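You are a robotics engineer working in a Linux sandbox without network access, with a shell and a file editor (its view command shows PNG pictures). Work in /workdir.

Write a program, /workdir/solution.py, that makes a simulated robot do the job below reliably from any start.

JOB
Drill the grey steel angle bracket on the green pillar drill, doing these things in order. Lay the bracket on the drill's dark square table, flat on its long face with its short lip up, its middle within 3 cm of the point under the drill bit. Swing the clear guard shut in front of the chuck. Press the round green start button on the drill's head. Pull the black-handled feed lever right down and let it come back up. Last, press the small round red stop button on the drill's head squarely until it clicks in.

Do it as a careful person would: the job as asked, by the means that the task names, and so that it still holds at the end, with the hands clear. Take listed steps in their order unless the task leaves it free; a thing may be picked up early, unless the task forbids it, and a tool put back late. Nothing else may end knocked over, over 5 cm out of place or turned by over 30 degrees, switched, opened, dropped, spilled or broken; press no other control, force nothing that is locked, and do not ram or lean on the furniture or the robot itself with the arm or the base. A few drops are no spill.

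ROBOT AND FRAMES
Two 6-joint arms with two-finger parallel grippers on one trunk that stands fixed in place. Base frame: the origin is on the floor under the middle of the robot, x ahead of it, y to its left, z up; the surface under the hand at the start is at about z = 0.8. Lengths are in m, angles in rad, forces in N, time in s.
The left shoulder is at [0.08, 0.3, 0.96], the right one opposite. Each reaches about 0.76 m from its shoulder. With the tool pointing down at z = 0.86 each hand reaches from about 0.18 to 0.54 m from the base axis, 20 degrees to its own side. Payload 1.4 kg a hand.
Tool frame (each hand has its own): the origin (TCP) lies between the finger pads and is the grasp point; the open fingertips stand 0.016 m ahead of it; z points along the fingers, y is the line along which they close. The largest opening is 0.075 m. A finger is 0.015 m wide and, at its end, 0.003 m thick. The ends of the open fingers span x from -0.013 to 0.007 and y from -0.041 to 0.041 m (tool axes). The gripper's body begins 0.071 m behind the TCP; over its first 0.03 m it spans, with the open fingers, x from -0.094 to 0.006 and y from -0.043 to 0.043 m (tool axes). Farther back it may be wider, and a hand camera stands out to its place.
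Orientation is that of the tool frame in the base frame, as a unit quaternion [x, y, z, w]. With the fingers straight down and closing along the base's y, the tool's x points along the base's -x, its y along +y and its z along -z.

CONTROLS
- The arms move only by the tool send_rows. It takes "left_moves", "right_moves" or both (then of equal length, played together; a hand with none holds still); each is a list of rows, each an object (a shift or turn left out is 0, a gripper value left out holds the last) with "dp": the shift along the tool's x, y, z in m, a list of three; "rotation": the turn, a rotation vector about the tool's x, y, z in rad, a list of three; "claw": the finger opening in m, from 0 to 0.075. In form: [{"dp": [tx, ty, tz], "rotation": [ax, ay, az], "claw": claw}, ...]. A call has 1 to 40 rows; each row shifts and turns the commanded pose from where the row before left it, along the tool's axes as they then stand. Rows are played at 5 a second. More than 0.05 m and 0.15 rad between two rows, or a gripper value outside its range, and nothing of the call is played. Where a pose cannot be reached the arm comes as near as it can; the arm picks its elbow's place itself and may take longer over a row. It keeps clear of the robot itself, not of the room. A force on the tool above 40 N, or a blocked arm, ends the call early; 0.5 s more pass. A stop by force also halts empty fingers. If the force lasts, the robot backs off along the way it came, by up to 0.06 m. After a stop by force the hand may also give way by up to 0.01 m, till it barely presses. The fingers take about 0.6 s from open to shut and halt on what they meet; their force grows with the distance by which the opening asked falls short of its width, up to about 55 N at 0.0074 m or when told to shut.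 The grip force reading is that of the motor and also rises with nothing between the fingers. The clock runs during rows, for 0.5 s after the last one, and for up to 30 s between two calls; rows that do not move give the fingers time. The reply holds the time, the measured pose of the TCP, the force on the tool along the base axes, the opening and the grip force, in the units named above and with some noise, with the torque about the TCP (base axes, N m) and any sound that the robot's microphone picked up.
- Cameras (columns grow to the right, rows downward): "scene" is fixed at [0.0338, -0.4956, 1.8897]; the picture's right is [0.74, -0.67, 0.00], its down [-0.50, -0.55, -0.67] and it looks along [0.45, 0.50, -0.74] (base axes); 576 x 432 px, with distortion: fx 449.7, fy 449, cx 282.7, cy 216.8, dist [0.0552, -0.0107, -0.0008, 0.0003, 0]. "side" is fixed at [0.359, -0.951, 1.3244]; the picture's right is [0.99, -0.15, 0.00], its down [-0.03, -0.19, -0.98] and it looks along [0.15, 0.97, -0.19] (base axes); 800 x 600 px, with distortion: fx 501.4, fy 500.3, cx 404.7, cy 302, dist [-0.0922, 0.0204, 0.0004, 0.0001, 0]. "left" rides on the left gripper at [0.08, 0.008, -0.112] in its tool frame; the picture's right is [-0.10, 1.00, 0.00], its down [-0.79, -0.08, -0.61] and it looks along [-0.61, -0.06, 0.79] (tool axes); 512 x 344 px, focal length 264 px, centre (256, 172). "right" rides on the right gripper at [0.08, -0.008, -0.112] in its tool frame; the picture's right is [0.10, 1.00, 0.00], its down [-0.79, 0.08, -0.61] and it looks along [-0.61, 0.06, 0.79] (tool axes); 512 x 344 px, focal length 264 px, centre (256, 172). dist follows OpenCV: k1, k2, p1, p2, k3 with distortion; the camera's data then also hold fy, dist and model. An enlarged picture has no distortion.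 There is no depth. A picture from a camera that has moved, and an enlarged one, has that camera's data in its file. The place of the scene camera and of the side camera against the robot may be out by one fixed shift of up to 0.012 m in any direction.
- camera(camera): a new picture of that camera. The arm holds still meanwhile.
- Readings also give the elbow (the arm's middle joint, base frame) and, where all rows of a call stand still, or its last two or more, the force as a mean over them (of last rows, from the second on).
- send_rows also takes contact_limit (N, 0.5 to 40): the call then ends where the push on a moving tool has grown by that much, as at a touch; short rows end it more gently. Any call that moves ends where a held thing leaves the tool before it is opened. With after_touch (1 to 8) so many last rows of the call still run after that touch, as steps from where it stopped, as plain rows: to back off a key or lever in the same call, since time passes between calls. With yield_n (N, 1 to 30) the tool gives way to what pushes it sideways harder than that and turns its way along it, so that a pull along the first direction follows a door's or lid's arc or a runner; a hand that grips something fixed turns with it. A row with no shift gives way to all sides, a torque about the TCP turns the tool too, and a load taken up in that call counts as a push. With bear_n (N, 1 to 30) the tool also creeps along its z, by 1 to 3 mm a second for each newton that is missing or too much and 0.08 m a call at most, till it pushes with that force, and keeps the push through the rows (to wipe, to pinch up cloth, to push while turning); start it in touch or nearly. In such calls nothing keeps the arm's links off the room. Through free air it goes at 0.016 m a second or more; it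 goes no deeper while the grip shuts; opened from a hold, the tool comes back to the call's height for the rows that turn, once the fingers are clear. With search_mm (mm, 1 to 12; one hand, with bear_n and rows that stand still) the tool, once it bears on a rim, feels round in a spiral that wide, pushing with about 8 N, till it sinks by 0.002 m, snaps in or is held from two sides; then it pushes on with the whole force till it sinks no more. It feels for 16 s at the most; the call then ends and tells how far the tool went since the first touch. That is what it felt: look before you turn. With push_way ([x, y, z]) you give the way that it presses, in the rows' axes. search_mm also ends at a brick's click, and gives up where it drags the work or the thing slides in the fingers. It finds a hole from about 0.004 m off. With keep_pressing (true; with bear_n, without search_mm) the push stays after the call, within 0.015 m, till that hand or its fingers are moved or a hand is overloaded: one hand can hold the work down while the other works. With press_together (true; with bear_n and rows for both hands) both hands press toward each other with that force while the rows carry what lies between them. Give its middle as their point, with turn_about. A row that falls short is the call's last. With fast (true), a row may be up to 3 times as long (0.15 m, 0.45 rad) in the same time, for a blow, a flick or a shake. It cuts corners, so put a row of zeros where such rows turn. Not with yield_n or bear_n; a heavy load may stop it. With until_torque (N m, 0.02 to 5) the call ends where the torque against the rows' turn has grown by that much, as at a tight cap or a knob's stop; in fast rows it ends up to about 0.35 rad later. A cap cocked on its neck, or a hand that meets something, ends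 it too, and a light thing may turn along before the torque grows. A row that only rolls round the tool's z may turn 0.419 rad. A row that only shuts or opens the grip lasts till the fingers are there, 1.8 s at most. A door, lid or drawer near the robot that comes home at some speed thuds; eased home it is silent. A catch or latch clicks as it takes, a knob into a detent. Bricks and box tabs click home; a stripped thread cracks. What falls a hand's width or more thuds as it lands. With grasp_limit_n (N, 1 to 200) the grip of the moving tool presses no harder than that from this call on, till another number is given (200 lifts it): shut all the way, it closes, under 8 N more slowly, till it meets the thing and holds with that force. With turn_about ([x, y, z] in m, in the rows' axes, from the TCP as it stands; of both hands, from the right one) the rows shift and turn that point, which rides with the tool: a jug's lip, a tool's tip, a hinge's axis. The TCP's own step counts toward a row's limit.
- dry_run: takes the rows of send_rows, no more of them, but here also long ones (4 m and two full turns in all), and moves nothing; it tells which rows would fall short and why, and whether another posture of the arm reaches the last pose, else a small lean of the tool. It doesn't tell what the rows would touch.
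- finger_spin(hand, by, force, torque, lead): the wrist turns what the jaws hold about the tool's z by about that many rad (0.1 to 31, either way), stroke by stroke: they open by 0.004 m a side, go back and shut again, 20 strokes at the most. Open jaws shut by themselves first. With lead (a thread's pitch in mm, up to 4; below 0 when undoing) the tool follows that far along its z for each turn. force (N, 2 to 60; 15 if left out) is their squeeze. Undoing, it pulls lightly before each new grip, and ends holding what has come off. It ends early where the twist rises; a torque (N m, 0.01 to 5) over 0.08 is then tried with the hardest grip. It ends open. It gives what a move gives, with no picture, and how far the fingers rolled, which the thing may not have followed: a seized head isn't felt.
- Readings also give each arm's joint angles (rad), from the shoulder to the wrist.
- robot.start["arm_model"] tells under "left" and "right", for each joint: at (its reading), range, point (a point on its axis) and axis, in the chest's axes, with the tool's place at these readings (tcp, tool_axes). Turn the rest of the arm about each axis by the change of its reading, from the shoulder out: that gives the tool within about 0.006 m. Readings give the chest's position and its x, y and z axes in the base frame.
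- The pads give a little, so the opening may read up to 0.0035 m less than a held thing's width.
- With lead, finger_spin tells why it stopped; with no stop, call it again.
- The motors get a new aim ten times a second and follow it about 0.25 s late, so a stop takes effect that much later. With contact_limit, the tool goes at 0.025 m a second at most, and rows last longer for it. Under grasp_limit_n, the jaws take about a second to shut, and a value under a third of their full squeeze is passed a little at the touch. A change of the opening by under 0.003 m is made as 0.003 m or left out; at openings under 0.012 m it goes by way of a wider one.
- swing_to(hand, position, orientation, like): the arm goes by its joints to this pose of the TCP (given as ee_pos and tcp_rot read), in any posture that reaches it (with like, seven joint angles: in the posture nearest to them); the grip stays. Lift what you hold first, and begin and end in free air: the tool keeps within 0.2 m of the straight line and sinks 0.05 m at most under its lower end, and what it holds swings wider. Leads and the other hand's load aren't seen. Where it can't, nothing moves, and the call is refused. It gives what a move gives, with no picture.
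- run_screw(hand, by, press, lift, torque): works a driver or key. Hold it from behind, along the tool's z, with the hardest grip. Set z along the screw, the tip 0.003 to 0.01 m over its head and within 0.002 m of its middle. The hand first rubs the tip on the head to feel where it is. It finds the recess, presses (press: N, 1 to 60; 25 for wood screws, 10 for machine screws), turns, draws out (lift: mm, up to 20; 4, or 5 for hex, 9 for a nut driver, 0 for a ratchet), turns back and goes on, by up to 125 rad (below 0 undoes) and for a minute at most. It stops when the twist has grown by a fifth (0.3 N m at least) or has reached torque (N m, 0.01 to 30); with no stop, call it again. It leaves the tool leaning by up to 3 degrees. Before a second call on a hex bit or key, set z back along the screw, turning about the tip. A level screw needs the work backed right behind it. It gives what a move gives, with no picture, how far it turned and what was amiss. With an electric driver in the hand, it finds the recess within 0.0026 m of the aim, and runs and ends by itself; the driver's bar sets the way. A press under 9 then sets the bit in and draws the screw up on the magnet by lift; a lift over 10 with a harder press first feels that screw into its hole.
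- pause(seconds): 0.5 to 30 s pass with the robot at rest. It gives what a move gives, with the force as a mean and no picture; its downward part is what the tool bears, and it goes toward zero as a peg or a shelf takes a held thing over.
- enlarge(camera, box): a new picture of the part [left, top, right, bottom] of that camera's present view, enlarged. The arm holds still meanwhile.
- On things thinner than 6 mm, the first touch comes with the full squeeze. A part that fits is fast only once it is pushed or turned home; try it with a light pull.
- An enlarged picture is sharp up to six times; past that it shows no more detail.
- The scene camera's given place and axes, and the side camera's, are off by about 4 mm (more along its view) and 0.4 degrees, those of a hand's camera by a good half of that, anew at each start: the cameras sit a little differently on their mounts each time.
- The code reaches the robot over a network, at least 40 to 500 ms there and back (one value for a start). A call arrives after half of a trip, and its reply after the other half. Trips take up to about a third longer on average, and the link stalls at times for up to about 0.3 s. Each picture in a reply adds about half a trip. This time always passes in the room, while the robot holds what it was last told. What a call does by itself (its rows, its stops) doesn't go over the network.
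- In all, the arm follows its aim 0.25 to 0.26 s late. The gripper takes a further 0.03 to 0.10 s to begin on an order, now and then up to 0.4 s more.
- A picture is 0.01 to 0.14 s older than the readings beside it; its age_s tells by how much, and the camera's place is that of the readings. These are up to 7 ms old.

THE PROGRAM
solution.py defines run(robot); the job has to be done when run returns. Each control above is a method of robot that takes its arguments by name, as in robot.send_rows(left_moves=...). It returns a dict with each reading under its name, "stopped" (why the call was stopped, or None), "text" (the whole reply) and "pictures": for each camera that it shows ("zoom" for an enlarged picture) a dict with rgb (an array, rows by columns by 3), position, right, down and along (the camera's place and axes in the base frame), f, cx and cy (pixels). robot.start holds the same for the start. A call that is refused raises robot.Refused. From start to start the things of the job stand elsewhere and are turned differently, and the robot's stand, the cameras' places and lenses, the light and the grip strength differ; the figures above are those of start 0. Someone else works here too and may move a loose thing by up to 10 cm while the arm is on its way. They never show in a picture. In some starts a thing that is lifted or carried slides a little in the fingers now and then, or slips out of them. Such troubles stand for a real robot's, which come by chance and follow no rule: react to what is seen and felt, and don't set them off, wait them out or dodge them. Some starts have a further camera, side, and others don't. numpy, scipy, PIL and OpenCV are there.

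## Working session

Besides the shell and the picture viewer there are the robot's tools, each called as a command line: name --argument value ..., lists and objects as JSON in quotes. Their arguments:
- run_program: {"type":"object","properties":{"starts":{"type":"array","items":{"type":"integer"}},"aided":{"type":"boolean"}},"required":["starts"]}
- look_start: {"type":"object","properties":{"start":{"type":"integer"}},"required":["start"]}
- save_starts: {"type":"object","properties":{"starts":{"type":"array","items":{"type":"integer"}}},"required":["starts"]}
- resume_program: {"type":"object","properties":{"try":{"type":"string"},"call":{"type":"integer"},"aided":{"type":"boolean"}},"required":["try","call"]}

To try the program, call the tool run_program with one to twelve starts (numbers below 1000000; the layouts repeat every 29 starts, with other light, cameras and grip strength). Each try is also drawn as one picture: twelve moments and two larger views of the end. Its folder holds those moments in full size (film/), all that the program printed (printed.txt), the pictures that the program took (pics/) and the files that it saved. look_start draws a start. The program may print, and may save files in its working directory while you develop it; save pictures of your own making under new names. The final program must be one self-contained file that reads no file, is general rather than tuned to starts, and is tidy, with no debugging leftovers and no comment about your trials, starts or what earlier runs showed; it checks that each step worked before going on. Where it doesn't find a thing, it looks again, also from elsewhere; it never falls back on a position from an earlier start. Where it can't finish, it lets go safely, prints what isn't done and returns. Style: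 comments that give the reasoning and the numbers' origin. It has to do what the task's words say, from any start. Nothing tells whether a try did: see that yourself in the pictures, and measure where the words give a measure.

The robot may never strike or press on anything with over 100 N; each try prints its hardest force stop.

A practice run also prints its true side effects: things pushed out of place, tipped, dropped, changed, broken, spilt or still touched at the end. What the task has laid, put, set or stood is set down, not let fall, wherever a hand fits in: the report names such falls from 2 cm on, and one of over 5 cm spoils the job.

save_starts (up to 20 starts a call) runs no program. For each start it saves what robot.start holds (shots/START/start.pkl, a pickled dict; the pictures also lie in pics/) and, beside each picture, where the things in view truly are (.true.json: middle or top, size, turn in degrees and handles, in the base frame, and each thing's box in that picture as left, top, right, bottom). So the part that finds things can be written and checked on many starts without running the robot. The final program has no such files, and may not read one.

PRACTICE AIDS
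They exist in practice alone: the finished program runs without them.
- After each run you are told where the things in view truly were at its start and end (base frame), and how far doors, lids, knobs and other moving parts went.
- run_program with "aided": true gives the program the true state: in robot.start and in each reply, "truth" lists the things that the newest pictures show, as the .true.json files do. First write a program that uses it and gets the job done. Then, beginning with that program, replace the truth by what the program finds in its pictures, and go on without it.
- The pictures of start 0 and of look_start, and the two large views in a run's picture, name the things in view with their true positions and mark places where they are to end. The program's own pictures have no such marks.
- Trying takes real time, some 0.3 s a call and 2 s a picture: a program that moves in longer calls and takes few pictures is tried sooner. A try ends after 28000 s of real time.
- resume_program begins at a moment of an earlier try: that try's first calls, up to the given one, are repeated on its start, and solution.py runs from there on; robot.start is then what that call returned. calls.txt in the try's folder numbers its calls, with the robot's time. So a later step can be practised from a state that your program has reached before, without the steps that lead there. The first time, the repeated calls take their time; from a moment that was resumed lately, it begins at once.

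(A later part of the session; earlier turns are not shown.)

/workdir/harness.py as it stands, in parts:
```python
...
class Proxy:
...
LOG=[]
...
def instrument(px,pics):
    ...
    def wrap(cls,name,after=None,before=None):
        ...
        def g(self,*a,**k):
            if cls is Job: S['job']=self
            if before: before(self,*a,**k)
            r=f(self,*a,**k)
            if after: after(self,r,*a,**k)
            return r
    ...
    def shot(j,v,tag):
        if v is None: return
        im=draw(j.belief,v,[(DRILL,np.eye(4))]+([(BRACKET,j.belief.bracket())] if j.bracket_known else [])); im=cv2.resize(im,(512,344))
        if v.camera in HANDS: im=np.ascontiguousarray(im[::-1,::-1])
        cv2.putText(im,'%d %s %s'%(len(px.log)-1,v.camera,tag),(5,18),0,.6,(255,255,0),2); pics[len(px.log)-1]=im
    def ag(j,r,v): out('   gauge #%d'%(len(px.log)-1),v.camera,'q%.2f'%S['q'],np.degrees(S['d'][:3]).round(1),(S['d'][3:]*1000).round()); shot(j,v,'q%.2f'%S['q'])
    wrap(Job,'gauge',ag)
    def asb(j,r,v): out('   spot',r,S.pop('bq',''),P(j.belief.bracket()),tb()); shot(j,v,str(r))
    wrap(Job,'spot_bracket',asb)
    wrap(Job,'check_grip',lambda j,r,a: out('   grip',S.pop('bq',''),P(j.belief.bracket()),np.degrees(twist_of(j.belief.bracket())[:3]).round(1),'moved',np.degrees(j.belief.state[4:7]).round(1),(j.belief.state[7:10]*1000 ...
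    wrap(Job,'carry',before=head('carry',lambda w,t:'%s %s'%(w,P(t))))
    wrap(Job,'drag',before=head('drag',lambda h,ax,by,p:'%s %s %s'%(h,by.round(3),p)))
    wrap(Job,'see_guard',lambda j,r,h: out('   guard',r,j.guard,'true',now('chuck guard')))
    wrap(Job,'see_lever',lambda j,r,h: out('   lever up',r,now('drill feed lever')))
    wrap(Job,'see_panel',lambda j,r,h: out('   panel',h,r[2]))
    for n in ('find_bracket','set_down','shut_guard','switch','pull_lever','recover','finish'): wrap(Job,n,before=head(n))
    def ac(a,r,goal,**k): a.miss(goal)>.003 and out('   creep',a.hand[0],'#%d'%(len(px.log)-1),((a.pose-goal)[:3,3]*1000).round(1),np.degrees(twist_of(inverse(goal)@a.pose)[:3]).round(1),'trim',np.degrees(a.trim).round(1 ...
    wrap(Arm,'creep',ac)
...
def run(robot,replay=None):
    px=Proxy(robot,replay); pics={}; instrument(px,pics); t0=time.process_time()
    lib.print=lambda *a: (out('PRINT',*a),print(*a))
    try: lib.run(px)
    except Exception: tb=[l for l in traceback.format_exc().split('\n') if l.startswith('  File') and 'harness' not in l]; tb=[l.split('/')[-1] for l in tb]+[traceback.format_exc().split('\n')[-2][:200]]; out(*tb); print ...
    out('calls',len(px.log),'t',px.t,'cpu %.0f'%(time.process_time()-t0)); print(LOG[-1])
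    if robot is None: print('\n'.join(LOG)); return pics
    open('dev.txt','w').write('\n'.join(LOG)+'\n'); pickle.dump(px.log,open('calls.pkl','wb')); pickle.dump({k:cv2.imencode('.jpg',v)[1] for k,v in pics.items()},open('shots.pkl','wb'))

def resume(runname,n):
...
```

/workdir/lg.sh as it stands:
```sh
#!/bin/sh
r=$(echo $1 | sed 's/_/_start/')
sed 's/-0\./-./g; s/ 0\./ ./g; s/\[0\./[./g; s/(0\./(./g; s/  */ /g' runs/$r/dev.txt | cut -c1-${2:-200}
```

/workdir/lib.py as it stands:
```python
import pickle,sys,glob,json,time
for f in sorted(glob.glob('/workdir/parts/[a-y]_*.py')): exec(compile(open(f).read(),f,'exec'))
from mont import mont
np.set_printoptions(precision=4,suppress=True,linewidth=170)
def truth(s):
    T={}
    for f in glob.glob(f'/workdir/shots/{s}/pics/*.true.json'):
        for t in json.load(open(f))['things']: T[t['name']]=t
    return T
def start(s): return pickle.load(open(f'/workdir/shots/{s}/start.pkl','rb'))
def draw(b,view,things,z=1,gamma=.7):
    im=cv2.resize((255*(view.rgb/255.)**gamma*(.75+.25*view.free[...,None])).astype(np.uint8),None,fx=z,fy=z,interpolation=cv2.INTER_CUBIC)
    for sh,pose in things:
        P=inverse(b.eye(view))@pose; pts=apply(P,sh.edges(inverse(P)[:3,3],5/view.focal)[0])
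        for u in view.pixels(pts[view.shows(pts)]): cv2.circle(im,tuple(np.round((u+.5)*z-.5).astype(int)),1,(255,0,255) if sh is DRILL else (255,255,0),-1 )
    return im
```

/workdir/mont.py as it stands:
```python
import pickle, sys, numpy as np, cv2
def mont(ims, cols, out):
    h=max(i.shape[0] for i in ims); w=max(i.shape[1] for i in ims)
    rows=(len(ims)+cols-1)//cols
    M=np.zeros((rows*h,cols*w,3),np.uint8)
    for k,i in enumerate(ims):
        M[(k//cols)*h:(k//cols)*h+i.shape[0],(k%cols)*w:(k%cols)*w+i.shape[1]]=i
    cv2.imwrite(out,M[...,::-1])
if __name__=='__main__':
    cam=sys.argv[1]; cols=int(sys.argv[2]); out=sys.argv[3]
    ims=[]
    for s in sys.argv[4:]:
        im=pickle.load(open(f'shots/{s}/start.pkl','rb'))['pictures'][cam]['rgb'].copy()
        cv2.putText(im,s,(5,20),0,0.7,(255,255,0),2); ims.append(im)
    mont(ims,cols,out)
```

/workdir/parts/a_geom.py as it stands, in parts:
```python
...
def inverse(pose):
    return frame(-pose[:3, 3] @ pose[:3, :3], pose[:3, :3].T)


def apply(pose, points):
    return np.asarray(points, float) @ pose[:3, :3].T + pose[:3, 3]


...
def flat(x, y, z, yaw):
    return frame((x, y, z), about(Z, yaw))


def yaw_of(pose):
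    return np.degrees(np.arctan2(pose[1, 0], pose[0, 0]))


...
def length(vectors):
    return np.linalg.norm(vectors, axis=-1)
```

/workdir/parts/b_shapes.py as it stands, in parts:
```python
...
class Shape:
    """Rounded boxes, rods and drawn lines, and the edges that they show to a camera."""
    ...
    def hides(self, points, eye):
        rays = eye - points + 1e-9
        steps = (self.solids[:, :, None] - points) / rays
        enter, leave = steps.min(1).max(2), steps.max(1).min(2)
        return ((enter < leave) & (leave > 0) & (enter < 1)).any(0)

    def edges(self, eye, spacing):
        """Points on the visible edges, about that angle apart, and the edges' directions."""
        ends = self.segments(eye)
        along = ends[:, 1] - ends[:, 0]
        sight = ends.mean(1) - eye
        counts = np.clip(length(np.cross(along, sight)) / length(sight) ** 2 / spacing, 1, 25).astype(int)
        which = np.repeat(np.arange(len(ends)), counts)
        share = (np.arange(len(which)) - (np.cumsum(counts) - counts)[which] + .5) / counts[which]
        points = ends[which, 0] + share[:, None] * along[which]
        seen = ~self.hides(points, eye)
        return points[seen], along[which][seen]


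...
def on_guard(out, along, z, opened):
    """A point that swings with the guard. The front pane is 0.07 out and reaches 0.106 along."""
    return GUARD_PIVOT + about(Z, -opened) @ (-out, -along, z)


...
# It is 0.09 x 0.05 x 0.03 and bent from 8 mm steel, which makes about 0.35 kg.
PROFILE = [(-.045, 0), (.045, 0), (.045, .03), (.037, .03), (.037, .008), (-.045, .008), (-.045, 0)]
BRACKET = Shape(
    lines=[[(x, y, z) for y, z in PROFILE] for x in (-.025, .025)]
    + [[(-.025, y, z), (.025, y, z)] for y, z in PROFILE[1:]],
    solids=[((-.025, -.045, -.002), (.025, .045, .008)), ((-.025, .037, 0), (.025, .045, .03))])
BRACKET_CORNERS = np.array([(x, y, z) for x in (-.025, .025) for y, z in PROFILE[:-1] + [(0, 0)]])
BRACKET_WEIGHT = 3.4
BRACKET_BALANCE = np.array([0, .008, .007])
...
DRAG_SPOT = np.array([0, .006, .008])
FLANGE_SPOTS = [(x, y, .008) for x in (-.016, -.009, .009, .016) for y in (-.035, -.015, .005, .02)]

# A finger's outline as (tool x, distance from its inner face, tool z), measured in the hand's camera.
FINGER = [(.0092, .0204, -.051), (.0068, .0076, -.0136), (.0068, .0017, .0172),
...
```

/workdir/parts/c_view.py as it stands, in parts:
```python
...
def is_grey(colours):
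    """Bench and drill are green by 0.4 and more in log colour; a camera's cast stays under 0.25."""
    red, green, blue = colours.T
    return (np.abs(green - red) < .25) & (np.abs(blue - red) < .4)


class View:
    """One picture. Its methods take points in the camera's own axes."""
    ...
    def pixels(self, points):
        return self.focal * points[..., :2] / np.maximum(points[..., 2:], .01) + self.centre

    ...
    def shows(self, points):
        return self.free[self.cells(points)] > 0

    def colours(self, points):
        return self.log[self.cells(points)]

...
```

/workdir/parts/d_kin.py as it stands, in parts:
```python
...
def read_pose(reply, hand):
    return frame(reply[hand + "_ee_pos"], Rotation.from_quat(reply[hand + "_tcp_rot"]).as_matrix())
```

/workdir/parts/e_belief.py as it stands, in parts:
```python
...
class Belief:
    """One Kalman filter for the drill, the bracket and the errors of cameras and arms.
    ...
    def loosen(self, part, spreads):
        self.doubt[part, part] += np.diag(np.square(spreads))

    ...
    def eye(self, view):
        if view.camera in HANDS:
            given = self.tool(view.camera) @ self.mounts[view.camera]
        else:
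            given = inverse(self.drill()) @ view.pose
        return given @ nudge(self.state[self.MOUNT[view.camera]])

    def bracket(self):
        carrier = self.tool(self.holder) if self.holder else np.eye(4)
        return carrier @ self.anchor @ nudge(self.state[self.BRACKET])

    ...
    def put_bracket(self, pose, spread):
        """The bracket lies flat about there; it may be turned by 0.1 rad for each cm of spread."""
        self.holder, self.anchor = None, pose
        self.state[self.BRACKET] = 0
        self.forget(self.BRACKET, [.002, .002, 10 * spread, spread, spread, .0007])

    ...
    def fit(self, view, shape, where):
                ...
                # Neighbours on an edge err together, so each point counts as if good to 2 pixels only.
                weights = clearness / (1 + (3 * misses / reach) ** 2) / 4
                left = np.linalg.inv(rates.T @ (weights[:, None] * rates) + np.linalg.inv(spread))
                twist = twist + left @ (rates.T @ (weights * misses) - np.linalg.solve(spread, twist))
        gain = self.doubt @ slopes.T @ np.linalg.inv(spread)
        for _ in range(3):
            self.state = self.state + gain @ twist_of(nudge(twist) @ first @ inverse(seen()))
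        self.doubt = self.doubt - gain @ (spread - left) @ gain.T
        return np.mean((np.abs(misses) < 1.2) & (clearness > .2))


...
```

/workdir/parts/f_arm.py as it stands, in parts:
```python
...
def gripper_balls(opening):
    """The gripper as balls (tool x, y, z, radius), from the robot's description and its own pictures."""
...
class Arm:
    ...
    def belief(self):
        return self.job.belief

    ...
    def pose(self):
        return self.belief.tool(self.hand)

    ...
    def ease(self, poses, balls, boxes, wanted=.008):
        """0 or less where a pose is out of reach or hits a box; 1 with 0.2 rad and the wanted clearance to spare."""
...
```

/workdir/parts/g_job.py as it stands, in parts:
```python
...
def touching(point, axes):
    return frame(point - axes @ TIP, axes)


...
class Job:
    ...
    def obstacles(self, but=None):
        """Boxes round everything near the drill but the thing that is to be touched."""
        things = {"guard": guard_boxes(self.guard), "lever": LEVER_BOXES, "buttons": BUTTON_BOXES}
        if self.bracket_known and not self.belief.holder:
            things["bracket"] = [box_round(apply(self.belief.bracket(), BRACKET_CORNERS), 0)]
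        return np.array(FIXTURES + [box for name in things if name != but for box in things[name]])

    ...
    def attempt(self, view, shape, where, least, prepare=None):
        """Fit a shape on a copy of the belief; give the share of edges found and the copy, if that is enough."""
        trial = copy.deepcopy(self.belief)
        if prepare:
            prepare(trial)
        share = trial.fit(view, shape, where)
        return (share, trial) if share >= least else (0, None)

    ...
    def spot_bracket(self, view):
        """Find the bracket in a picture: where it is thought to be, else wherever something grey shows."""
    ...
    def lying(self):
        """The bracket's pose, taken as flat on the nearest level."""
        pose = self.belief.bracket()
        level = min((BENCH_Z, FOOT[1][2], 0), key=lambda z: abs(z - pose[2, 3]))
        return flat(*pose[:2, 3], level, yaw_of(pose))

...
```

View /workdir/v/a.png

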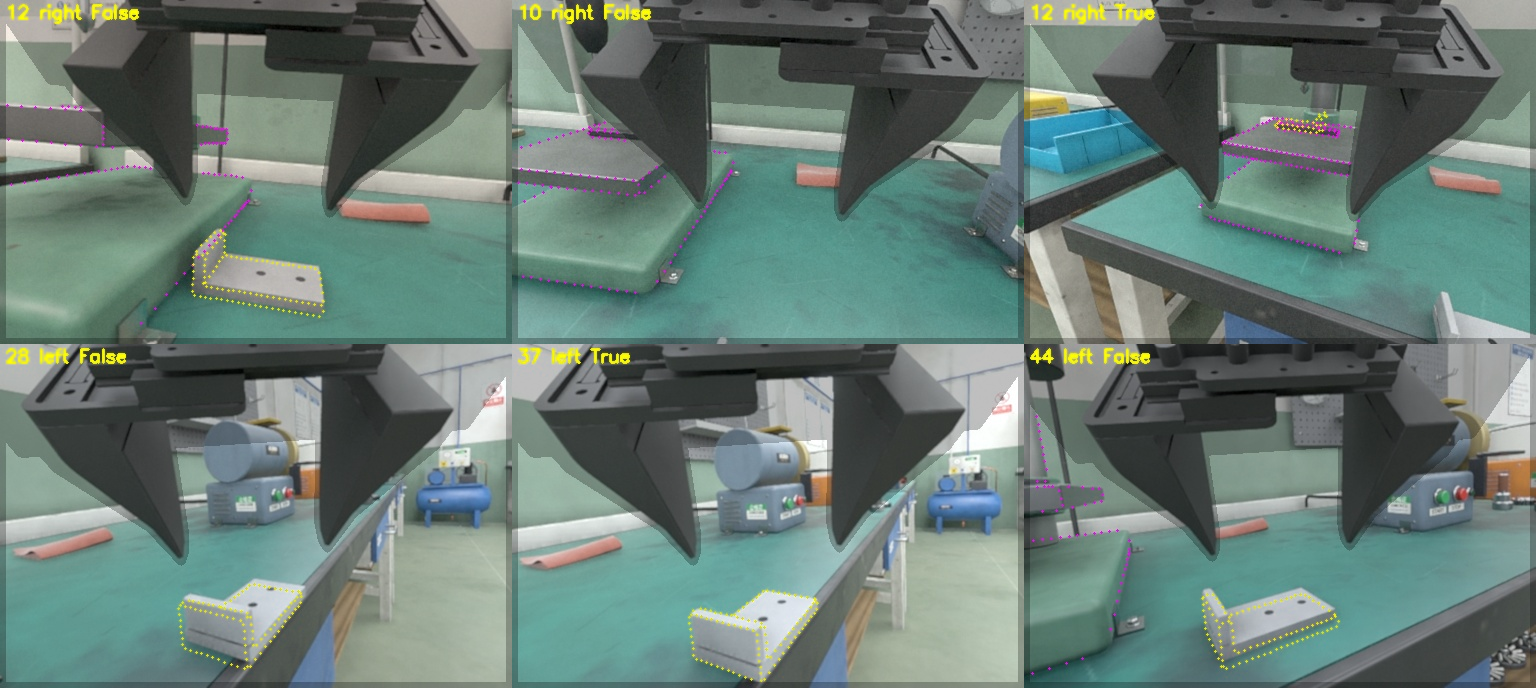

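```bash
cd /workdir && ls runs/014_start10/film | head -20; python3 - <<'E'
from lib import *
for r,idx in (('014_start10',(74,75,85,86,87)),):
    L=pickle.load(open(f'/workdir/runs/{r}/calls.pkl','rb'))
    for i in idx:
        n,k,o=L[i]; P=read_pose(o,'left'); print(i,n,len(k.get('left_moves',[])),o['time'],P[:3,3]-(.65,0,.92),P[:3,2].round(2),P[:3,0].round(2),o['left_force'],o['left_joint angles'],o['left_elbow'])
    print(L[75][2]['text'][:300])
E
for r in 014_17 013_6; do ./lg.sh $r 300 | sed -n '/shut_guard/,/switch/p'; done; ./lg.sh 014_17 300 | grep ' lev '
```

```text
00_0s.png
01_20s.png
02_40s.png
03_61s.png
04_87s.png
05_105s.png
06_126s.png
07_158s.png
08_187s.png
09_221s.png
10_260s.png
11_298s.png
74 send_rows 3 161.9 [-0.0467  0.1492  0.127 ] [ 0.78 -0.62 -0.07] [-0.07  0.01 -1.  ] [-5.6, 0.1, -0.5] [0.115, 0.361, 0.0, 1.852, -0.565, 1.016, -0.005] [0.1729, 0.2869, 1.2072]
75 send_rows 23 166.1 [-0.0646  0.1203  0.1197] [ 0.89 -0.45 -0.12] [-0.12  0.03 -0.99] [-0.4, 0.4, 1.7] [0.271, 0.281, 0.0, 1.944, -0.534, 1.375, 0.0] [0.15, 0.275, 1.2139]
85 send_rows 4 182.9 [-0.0686  0.125   0.1334] [ 0.78 -0.62 -0.05] [-0.06  0.01 -1.  ] [-3.3, 1.5, -0.4] [0.182, 0.291, 0.0, 1.937, -0.599, 1.084, -0.002] [0.154, 0.2832, 1.2131]
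86 send_rows 17 187.0 [-0.0732  0.0269  0.131 ] [ 0.78 -0.62 -0.06] [-0.06  0.02 -1.  ] [-4.9, 3.3, -0.2] [0.414, 0.379, 0.0, 1.82, -0.567, 1.312, 0.01] [0.1679, 0.2531, 1.205]
87 send_rows 4 188.4 [-0.0658  0.0117  0.1314] [ 0.78 -0.62 -0.06] [-0.06  0.02 -1.  ] [-3.9, 2.6, 0.0] [0.438, 0.426, 0.0, 1.754, -0.552, 1.337, 0.012] [0.177, 0.2452, 1.2]
time: 166.1
left_ee_pos: [0.5854, 0.1203, 1.0397]
left_tcp_rot: [0.165, 0.729, -0.161, 0.644]
left_force: [-0.4, 0.4, 1.7]
left_torque: [0.0, -0.03, 0.03]
left_gripper_width: 0.0
left_grip_force: 38.3
left_joint angles: [0.271, 0.281, 0.0, 1.944, -0.534, 1.375, 0.0]
left_elbow: [0.15, 0.275, 1.2139]
#81 t151 shut_guard 
 gauge #85 left q0.77 [-. -.1 -.3] [-1. 3. -1.]
 guard True 90 true 90.0
 creep l #90 [.1 1.2 2.8] [-.3 -.3 .1] trim [-.2 .5 .3 -.3 .3 -.1]
 ! 94 ['heard: click']
 gauge #98 left q0.74 [. .1 .1] [ 1. . -1.]
 guard True 0 true -.0
#98 t186 switch 
#63 t104 shut_guard 
 gauge #66 left q0.91 [ .3 1. -.1] [ 1. -. 2.]
 gauge #69 left q0.80 [.5 .2 .3] [ . -4. -1.]
 guard True 90 true 90.0
 creep l #73 [.7 .5 1.7] [-. -.3 -.1] trim [-.2 .6 -.5 -. .3 .1]
 ! 76 ['heard: click']
 gauge #80 left q0.79 [-.4 -. -. ] [ . 2. -.]
 guard True 0 true .0
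#80 t142 switch 
 push l [2. . .] [-2.7 .3 -1.6] [-.1 .3 .4] F [-9.1, 3.3, -4.7] w .0 lev 31.2 -.0
 lev 4/4:2 8/7:2 12/11:3 15/14:3 18/18:4 22/21:4 26/25:5 29/28:5 33/31:6 37/36:6 41/39:6 47/44:7 50/48:7 55/53:7 62/60:7 67/65:6 73/71:7 79/77:6 82/80:6 84/80:6 84/80:8 85/80:9 73/68:3 66/60:3 60/55:3 55/50:2 48/43:2 40/35:2
 push r [2. . .] [-.5 -1.1 -3.7] [ .8 -.2 -.4] F [-6.8, -2.7, -2.0] w .0 lev 33.8 -.0
```

```bash
cd /workdir && cat > t4.py <<'E'
from lib import *
class R: pass
r=R(); r.start=start(0)
for D in ((.65,.05),(.7,0),(.65,-.05),(.65,0),(.7,.05),(.6,.2)):
    j=Job(r); j.belief.state[:2]=D
    j.bracket_known=True; j.belief.put_bracket(GOALS[0],.001)
    balls,boxes=gripper_balls(0),j.obstacles('guard')
    o=[]
    for yaws in ((-75,-25),(-60,-25),(-50,-20),(-40,-20)):
      for pitch in (80,72):
        poses=[touching(on_guard(.073,.085,.122,a),aim(np.interp(a,(0,90),yaws[::-1]),pitch)) for a in (90,45,0,-6)]
        o.append('%d/%d:'%(yaws[0],pitch)+'/'.join('%.1f'%j.arms['left'].ease([p],balls,boxes) for p in poses))
    print(D,*o)
E
python3 t4.py
```

```text
(0.65, 0.05) -75/80:1.0/1.0/1.0/1.0 -75/72:1.0/1.0/0.7/-0.1 -60/80:1.0/1.0/1.0/1.0 -60/72:1.0/1.0/0.7/-0.1 -50/80:1.0/1.0/1.0/1.0 -50/72:1.0/1.0/1.0/0.2 -40/80:1.0/1.0/1.0/1.0 -40/72:1.0/1.0/1.0/0.2
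(0.7, 0) -75/80:1.0/1.0/1.0/1.0 -75/72:-1.2/1.0/0.7/-0.1 -60/80:1.0/1.0/1.0/1.0 -60/72:1.0/1.0/0.7/-0.1 -50/80:1.0/1.0/1.0/1.0 -50/72:1.0/1.0/1.0/0.2 -40/80:1.0/1.0/1.0/1.0 -40/72:1.0/1.0/1.0/0.2
(0.65, -0.05) -75/80:1.0/1.0/1.0/1.0 -75/72:1.0/1.0/0.7/-0.1 -60/80:1.0/1.0/1.0/1.0 -60/72:1.0/1.0/0.7/-0.1 -50/80:1.0/1.0/1.0/1.0 -50/72:1.0/1.0/1.0/0.2 -40/80:1.0/1.0/1.0/1.0 -40/72:1.0/1.0/1.0/0.2
(0.65, 0) -75/80:1.0/1.0/1.0/1.0 -75/72:1.0/1.0/0.7/-0.1 -60/80:1.0/1.0/1.0/1.0 -60/72:1.0/1.0/0.7/-0.1 -50/80:1.0/1.0/1.0/1.0 -50/72:1.0/1.0/1.0/0.2 -40/80:1.0/1.0/1.0/1.0 -40/72:1.0/1.0/1.0/0.2
(0.7, 0.05) -75/80:0.1/1.0/1.0/1.0 -75/72:-1.2/1.0/0.7/-0.1 -60/80:1.0/1.0/1.0/1.0 -60/72:1.0/1.0/0.7/-0.1 -50/80:1.0/1.0/1.0/1.0 -50/72:1.0/1.0/1.0/0.2 -40/80:1.0/1.0/1.0/1.0 -40/72:1.0/1.0/1.0/0.2
(0.6, 0.2) -75/80:-4.7/1.0/1.0/1.0 -75/72:-3.3/1.0/0.7/-0.1 -60/80:0.8/1.0/1.0/1.0 -60/72:1.0/1.0/0.7/-0.1 -50/80:1.0/1.0/1.0/1.0 -50/72:1.0/1.0/1.0/0.2 -40/80:1.0/1.0/1.0/1.0 -40/72:1.0/1.0/1.0/0.2
```

```bash
cd /workdir && python3 - <<'E'
s=open('harness.py').read()
s=s.replace("    wrap(Job,'spot_bracket',asb)\n","""    def dump(j,v):
        if v is not None:
            B=px.T.get('engine bracket'); D=px.T.get('drill table')
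            DATA.append(dict(call=len(px.log)-1,belief=copy.deepcopy(j.belief).__dict__,known=j.bracket_known,camera=v.camera,picture=list(px.log[-1][2]['pictures'].values())[0],free=v.free.copy(),
                true=B and D and (np.array(B['centre'])-D['top']-[0,0,.015],B['yaw']-90,B['tilt'])))
    wrap(Job,'spot_bracket',asb,before=dump)
""").replace("LOG=[]\n","LOG=[]; DATA=[]\n").replace("    if robot is None: print('\\n'.join(LOG)); return pics\n","    if robot is None: return pics\n    pickle.dump(DATA,open('spots.pkl','wb'))\n")
open('harness.py','w').write(s)
E
cat > rp.py <<'E'
import sys,pickle,harness
r='runs/%s_start%s'%tuple(sys.argv[1].split('_'))
harness.run(None,pickle.load(open(r+'/calls.pkl','rb')))
pickle.dump(harness.DATA,open(r+'/spots.pkl','wb')); print(len(harness.DATA))
E
for r in 014_1 014_10 014_17; do python3 rp.py $r 2>&1 | tail -1 & done; wait
python3 - <<'E'
p='/workdir/parts/b_shapes.py'; s=open(p).read()
s=s.replace('''    def edges(self, eye, spacing):''','''    def on_outline(self, points, directions, eye):
        """Whether the sight passes the shape by, 2 mm to one side of each edge point."""
        aside = np.cross(directions, points - eye)
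        aside *= .002 / length(aside)[:, None]
        return ~(self.hides(2 * (points + aside) - eye, eye) & self.hides(2 * (points - aside) - eye, eye))

    def edges(self, eye, spacing):''')
open(p,'w').write(s)
p='/workdir/parts/e_belief.py'; s=open(p).read()
s=s.replace('''        return np.mean((np.abs(misses) < 1.2) & (clearness > .2))
''','''        found = (np.abs(misses) < 1.2) & (clearness > .2)
        if shape is BRACKET:
            # Between its own faces an edge may not show at all, so only the outline is a must.
            return found[found | shape.on_outline(points, directions @ pose[:3, :3], inverse(pose)[:3, 3])].mean()
        return found.mean()
''')
open(p,'w').write(s)
E
cat > t5.py <<'E'
from lib import *
import lib
class R: pass
def load(d):
    r=R(); r.start=start(0); j=Job(r); j.belief.__dict__=copy.deepcopy(d['belief']); j.bracket_known=d['known']; v=View(d['camera'],d['picture']); v.free=d['free']; return j,v
RING=[(x,y,0) for x in (-.04,.04) for y in (-.03,0,.03)]+[(x,y,0) for x in (-.015,.015) for y in (-.06,.06)]
def feats(b,v):
    P=inverse(b.eye(v))@b.bracket(); f=apply(P,FLANGE_SPOTS); g=apply(P,RING); f=f[v.shows(f)]; g=g[v.shows(g)]
    if not len(f) or not len(g): return 0,0
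    return is_grey(v.colours(f)).mean(), np.median(v.colours(f)[:,0])-np.median(v.colours(g)[:,0])
if __name__=='__main__':
  for a in sys.argv[1:]:
    for d in pickle.load(open('runs/%s_start%s/spots.pkl'%tuple(a.split('_')),'rb')):
        j,v=load(d); res=[]
        at=Job.attempt
        def att(s,view,shape,where,least,prepare=None):
            q,t=at(s,view,shape,where,0.01,prepare)
            if t is not None:
                B=t.bracket(); e=length(B[:3,3]-d['true'][0]); ye=abs((yaw_of(B)-d['true'][1]+180)%360-180)
                res.append((e<.008 and ye<6,q,*feats(t,view),e))
            return 0,None
        Job.attempt=att; j.spot_bracket(v); Job.attempt=at
        good=max([r for r in res if r[0]],key=lambda r:r[1],default=None); bad=sorted([r for r in res if not r[0]],key=lambda r:-r[1])[:3]
        f=lambda r:'%.2f g%.1f r%.2f e%.0f'%(*r[1:4],r[4]*1000)
        print(a,d['call'],d['camera'][0],'GOOD',good and f(good),'| BAD',*[f(b)+';' for b in bad if b[1]>.6])
E
python3 t5.py 014_1 014_10 014_17
```

```text
2
8
11
014_1 10 r GOOD 0.94 g1.0 r0.91 e1 | BAD 0.78 g1.0 r0.87 e2; 0.78 g1.0 r0.86 e2; 0.76 g1.0 r0.87 e1;
014_1 12 r GOOD 0.73 g1.0 r0.89 e3 | BAD
014_10 10 r GOOD None | BAD
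014_10 12 r GOOD None | BAD 0.88 g1.0 r-0.01 e411; 0.80 g1.0 r0.02 e414; 0.72 g1.0 r-0.10 e409;
014_10 16 r GOOD None | BAD 0.89 g1.0 r0.07 e416; 0.82 g1.0 r0.05 e409; 0.82 g1.0 r0.06 e409;
014_10 20 r GOOD None | BAD 0.66 g0.5 r-0.05 e418;
014_10 22 r GOOD None | BAD
014_10 23 s GOOD 1.00 g1.0 r0.75 e1 | BAD 0.86 g0.8 r0.01 e159; 0.75 g1.0 r0.68 e10; 0.75 g0.9 r0.09 e382;
014_10 28 l GOOD 0.72 g1.0 r0.85 e4 | BAD
014_10 33 r GOOD 1.00 g1.0 r1.13 e1 | BAD
014_10 37 l GOOD 0.88 g1.0 r0.89 e3 | BAD
014_10 39 l GOOD 0.91 g1.0 r0.72 e4 | BAD 0.83 g1.0 r0.19 e52; 0.79 g1.0 r0.14 e45; 0.73 g1.0 r0.07 e39;
014_10 65 r GOOD 1.00 g1.0 r0.54 e1 | BAD 0.87 g1.0 r0.52 e2; 0.62 g1.0 r-0.04 e90; 0.61 g1.0 r0.02 e91;
014_17 10 r GOOD 1.00 g1.0 r0.95 e1 | BAD 0.79 g1.0 r0.92 e8; 0.79 g1.0 r0.92 e8; 0.77 g1.0 r0.92 e8;
014_17 12 r GOOD 1.00 g1.0 r0.96 e2 | BAD 0.78 g1.0 r0.94 e9; 0.76 g1.0 r0.94 e8; 0.76 g1.0 r0.94 e9;
014_17 14 r GOOD 0.98 g1.0 r0.94 e3 | BAD 0.84 g1.0 r0.91 e4; 0.84 g1.0 r0.92 e4; 0.84 g1.0 r0.92 e4;
014_17 44 l GOOD 0.75 g1.0 r0.85 e4 | BAD
014_17 49 r GOOD 1.00 g1.0 r0.91 e1 | BAD 0.80 g1.0 r0.89 e8; 0.76 g1.0 r0.87 e9; 0.67 g0.6 r0.04 e354;
014_17 52 l GOOD 0.81 g1.0 r0.87 e2 | BAD
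014_17 54 l GOOD 0.95 g1.0 r0.54 e4 | BAD 0.81 g1.0 r0.53 e300; 0.81 g1.0 r0.53 e298; 0.74 g1.0 r0.49 e6;
014_17 81 r GOOD 0.98 g1.0 r0.50 e1 | BAD 0.71 g1.0 r-0.00 e90;
```

```bash
cd /workdir && cat > t6.py <<'E'
from t5 import *
ims=[]
for a,c in (('014_1',12),('014_10',28),('014_17',44),('014_17',52)):
    d=[d for d in pickle.load(open('runs/%s_start%s/spots.pkl'%tuple(a.split('_')),'rb')) if d['call']==c][0]
    j,v=load(d); q,t=j.attempt(v,BRACKET,Belief.bracket,0,lambda b:b.put_bracket(j.lying(),.008))
    im=draw(t,v,[(BRACKET,t.bracket())],z=4,gamma=1); u=(v.pixels(apply(inverse(t.eye(v))@t.bracket(),(0,0,.012)))*4).astype(int)
    im=cv2.copyMakeBorder(im,400,400,400,400,0)[u[1]+400-220:u[1]+400+220,u[0]+400-350:u[0]+400+350]
    ims.append(np.ascontiguousarray(im[::-1,::-1])); print(q,t.bracket()[:3,3],d['true'],np.sqrt(np.diag(d['belief']['doubt']))[22:34].round(4))
mont(ims,2,'v/a.png')
E
python3 t6.py
```

```text
0.7340425531914894 [-0.0264 -0.1757 -0.1196] (array([-0.029, -0.176, -0.12 ]), 0.0, 0) [0.0035 0.0036 0.003  0.0006 0.0005 0.0007 0.0037 0.0036 0.0033 0.0006 0.0005 0.0008]
0.6595744680851063 [-0.2166 -0.259  -0.1198] (array([-0.214, -0.257, -0.12 ]), 0.0, 0) [0.0033 0.0035 0.003  0.0006 0.0005 0.0007 0.0036 0.0036 0.003  0.0005 0.0005 0.0007]
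0.75 [-0.1635 -0.2314 -0.1198] (array([-0.165, -0.228, -0.12 ]), 0.0, 0) [0.0034 0.0036 0.003  0.0006 0.0005 0.0007 0.0036 0.0036 0.0033 0.0006 0.0005 0.0008]
0.8021978021978022 [-0.1642 -0.229  -0.1197] (array([-0.165, -0.228, -0.12 ]), 0.0, 0) [0.0034 0.0036 0.003  0.0006 0.0005 0.0007 0.0036 0.0036 0.0033 0.0006 0.0005 0.0008]
```

View /workdir/v/a.png

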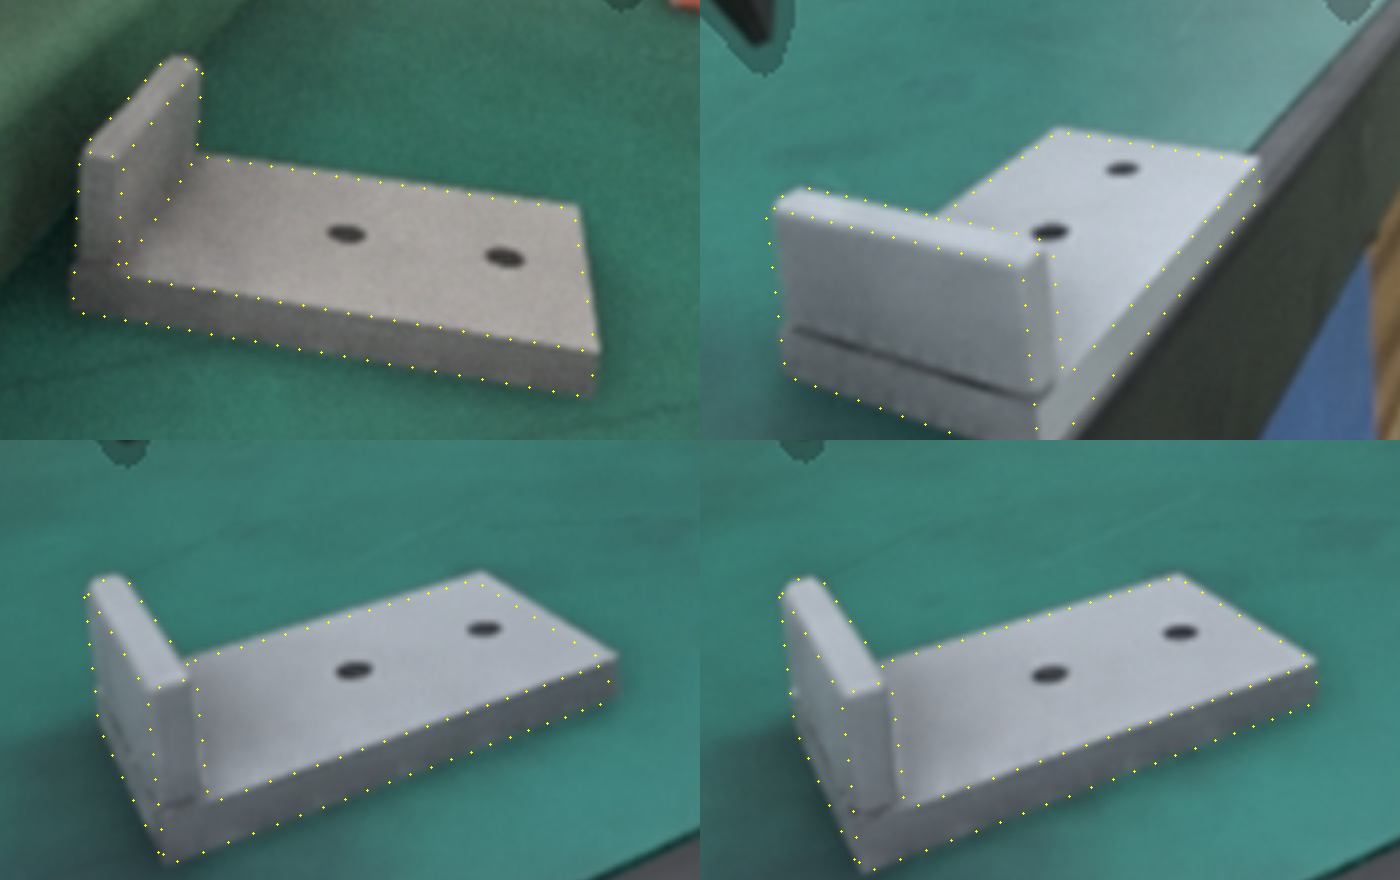

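```bash
cd /workdir && python3 - <<'E'
p='/workdir/parts/b_shapes.py'; s=open(p).read()
a=s.index('PROFILE = '); b=s.index('BRACKET_WEIGHT')
s=s[:a]+'''BRACKET = Shape(boxes=[((-.025, -.045, 0), (.025, .045, .008), 0),
                       ((-.025, .037, .003), (.025, .045, .03), .0025)])
BRACKET_CORNERS = np.array([(x, y, z) for x in (-.025, .025) for y, z in (
    (-.045, 0), (0, 0), (.045, 0), (.045, .03), (.037, .03), (.037, .008), (-.045, .008))])
'''+s[b:]
s=s.replace('''FLANGE_SPOTS = [(x, y, .008) for x in (-.016, -.009, .009, .016) for y in (-.035, -.015, .005, .02)]
''','''FLANGE_SPOTS = [(x, y, .008) for x in (-.016, -.009, .009, .016) for y in (-.035, -.015, .005, .02)]
GROUND_SPOTS = [(x, y, 0) for x in (-.04, .04) for y in (-.03, 0, .03)] + [(0, -.06, 0), (0, .06, 0)]
''')
open(p,'w').write(s)
E
python3 t6.py | cut -c1-100; python3 t5.py 014_1 014_10 014_17 | cut -c1-90
```

```text
0.6744186046511628 [-0.0261 -0.1746 -0.1197] (array([-0.029, -0.176, -0.12 ]), 0.0, 0) [0.0035 0.003
0.8073394495412844 [-0.2187 -0.2568 -0.1197] (array([-0.214, -0.257, -0.12 ]), 0.0, 0) [0.0033 0.003
0.5979381443298969 [-0.1636 -0.2312 -0.1197] (array([-0.165, -0.228, -0.12 ]), 0.0, 0) [0.0034 0.003
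0.8787878787878788 [-0.1645 -0.2288 -0.1196] (array([-0.165, -0.228, -0.12 ]), 0.0, 0) [0.0034 0.003
014_1 10 r GOOD 0.91 g1.0 r0.89 e1 | BAD 0.83 g1.0 r0.87 e1; 0.81 g1.0 r0.87 e2; 0.79 g1.0
014_1 12 r GOOD 0.69 g1.0 r0.92 e3 | BAD
014_10 10 r GOOD None | BAD
014_10 12 r GOOD None | BAD 0.91 g1.0 r-0.01 e411; 0.86 g1.0 r-0.17 e382; 0.86 g1.0 r-0.18
014_10 16 r GOOD None | BAD 0.80 g1.0 r0.06 e399; 0.79 g1.0 r0.02 e403; 0.76 g1.0 r0.10 e4
014_10 20 r GOOD None | BAD
014_10 22 r GOOD None | BAD
014_10 23 s GOOD 0.95 g1.0 r0.74 e2 | BAD 0.92 g0.8 r0.01 e159; 0.84 g0.8 r-0.15 e156; 0.8
014_10 28 l GOOD 0.81 g1.0 r0.93 e5 | BAD 0.62 g0.1 r0.52 e406;
014_10 33 r GOOD 0.96 g1.0 r1.14 e2 | BAD 0.65 g1.0 r0.96 e3;
014_10 37 l GOOD 0.81 g1.0 r0.89 e3 | BAD 0.66 g1.0 r0.86 e2;
014_10 39 l GOOD 0.89 g1.0 r0.72 e4 | BAD 0.85 g0.8 r-0.46 e221; 0.80 g0.4 r-0.49 e187; 0.
014_10 65 r GOOD 1.00 g1.0 r0.54 e1 | BAD 0.91 g1.0 r0.53 e2; 0.69 g1.0 r-0.12 e29; 0.61 g
014_17 10 r GOOD 0.98 g1.0 r0.95 e1 | BAD 0.78 g1.0 r0.93 e1; 0.78 g1.0 r0.93 e1; 0.71 g1.
014_17 12 r GOOD 1.00 g1.0 r0.95 e2 | BAD 0.80 g1.0 r0.95 e2; 0.79 g1.0 r0.94 e2; 0.79 g1.
014_17 14 r GOOD 0.99 g1.0 r0.94 e4 | BAD 0.81 g1.0 r0.92 e4; 0.81 g1.0 r0.93 e3; 0.80 g1.
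014_17 44 l GOOD 0.60 g1.0 r0.85 e3 | BAD
014_17 49 r GOOD 0.97 g1.0 r0.90 e1 | BAD 0.89 g1.0 r0.88 e1; 0.87 g1.0 r0.88 e1; 0.85 g1.
014_17 52 l GOOD 0.88 g1.0 r0.86 e1 | BAD
014_17 54 l GOOD 0.94 g1.0 r0.55 e3 | BAD 0.85 g1.0 r0.54 e4; 0.74 g1.0 r0.48 e5; 0.71 g1.
014_17 81 r GOOD 1.00 g1.0 r0.50 e1 | BAD 0.89 g1.0 r0.47 e1;
```

```bash
cd /workdir && cat > t7.py <<'E'
from t5 import *
for a in sys.argv[1:]:
  for d in pickle.load(open('runs/%s_start%s/spots.pkl'%tuple(a.split('_')),'rb')):
    j,v=load(d); T=flat(*d['true'][0],d['true'][1]); o=[]
    for sz,st in ((.0007,.002),(.006,.01)):
        def prep(b): b.put_bracket(T,.008); b.loosen(b.BRACKET,[st,st,0,0,0,sz])
        q,t=j.attempt(v,BRACKET,Belief.bracket,0,prep)
        rel=inverse(j.belief.eye(v))@T; rel2=inverse(t.eye(v))@t.bracket()
        o.append('%.2f %s dcam %s'%(q,((t.bracket()-T)[:3,3]*1000).round(1),((rel2-rel)[:3,3]*1000).round(1)))
    if q>.6: print(a,d['call'],v.camera[0],'%.2f'%length(rel[:3,3]),*o)
E
python3 t7.py 014_1 014_10 014_17
```

```text
014_1 10 r 0.39 0.94 [ 0.7 -0.7  0.2] dcam [-1.   0.6  0.3] 0.98 [-2.7 -1.5  3.3] dcam [-1.5  1.9 -4.1]
014_1 12 r 0.22 0.82 [1.6 0.7 1. ] dcam [0.2 1.5 1.6] 1.00 [-1.3 -0.5  3.3] dcam [-0.6  3.2 -1.8]
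014_10 12 r 0.36 0.86 [ 1.5 -0.6  0. ] dcam [-1.1  0.5  1.1] 0.82 [ 0.7 -0.2  0.8] dcam [-0.5  1.   0.2]
014_10 23 s 1.34 0.71 [-0.3  2.5 -0. ] dcam [-0.7  1.7 -1.8] 0.73 [-0.1  2.2 -0.4] dcam [-0.6  1.8 -1.2]
014_10 28 l 0.22 0.82 [-4.6  0.3  0.6] dcam [-3.3  6.  -1.7] 0.83 [-3.9  0.2  5.3] dcam [-3.3  6.5 -2.9]
014_10 33 r 0.37 0.96 [0.4 1.4 0.3] dcam [ 0.9  1.1 -0.1] 0.71 [-4.5  0.4  0.1] dcam [ 1.  -1.5 -4.4]
014_10 37 l 0.21 0.79 [-2.1  2.2  0.2] dcam [-0.5  5.9 -1.9] 0.82 [-1.7  1.8  3.5] dcam [-0.5  6.1 -2.5]
014_10 39 l 0.18 0.88 [-1.4  0.4  0.2] dcam [ 1.1  2.2 -0.9] 0.89 [-2.5  1.1  1.8] dcam [ 1.9  2.8 -2.3]
014_10 65 r 0.36 1.00 [ 1.1 -0.   0.3] dcam [-0.3  0.5  0.8] 1.00 [-1.7 -0.7  2.1] dcam [-0.3  1.8 -2.2]
014_17 10 r 0.39 0.98 [0.8 0.  0.2] dcam [-0.3  0.7  0.5] 0.98 [-1.5 -0.2  2.2] dcam [-0.1  1.5 -2.3]
014_17 12 r 0.22 1.00 [1.  0.6 0.8] dcam [-0.1  1.6  1. ] 1.00 [0.3 0.1 1.9] dcam [-0.2  2.   0.1]
014_17 14 r 0.20 0.99 [-0.2  3.5  0.6] dcam [3.3 1.9 0.4] 0.99 [-0.2  3.4  1.7] dcam [ 3.4  2.1 -0. ]
014_17 44 l 0.23 0.60 [ 1.8 -3.1  0.4] dcam [-2.1  1.4  3. ] 0.89 [-4.5 -1.9  5.1] dcam [-3.7  5.2 -4. ]
014_17 49 r 0.37 0.96 [ 0.5 -0.7  0.2] dcam [-1.2  0.7 -0.2] 0.98 [-1.6 -1.3  2.4] dcam [-1.2  1.6 -2.9]
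014_17 52 l 0.22 0.90 [ 0.1 -0.7  0.8] dcam [-1.2  2.3  0.3] 0.89 [-2.3 -0.6  3.6] dcam [-1.4  3.6 -2.2]
014_17 54 l 0.19 0.95 [-2.8 -0.8  0. ] dcam [-1.3  1.7 -2.4] 0.94 [-2.3 -0.9  0.3] dcam [-1.3  1.6 -2. ]
014_17 81 r 0.37 0.98 [0.7 0.  0.2] dcam [-0.4  0.4  0.5] 1.00 [-1.1 -1.   1.5] dcam [-0.3  1.2 -1.8]
```

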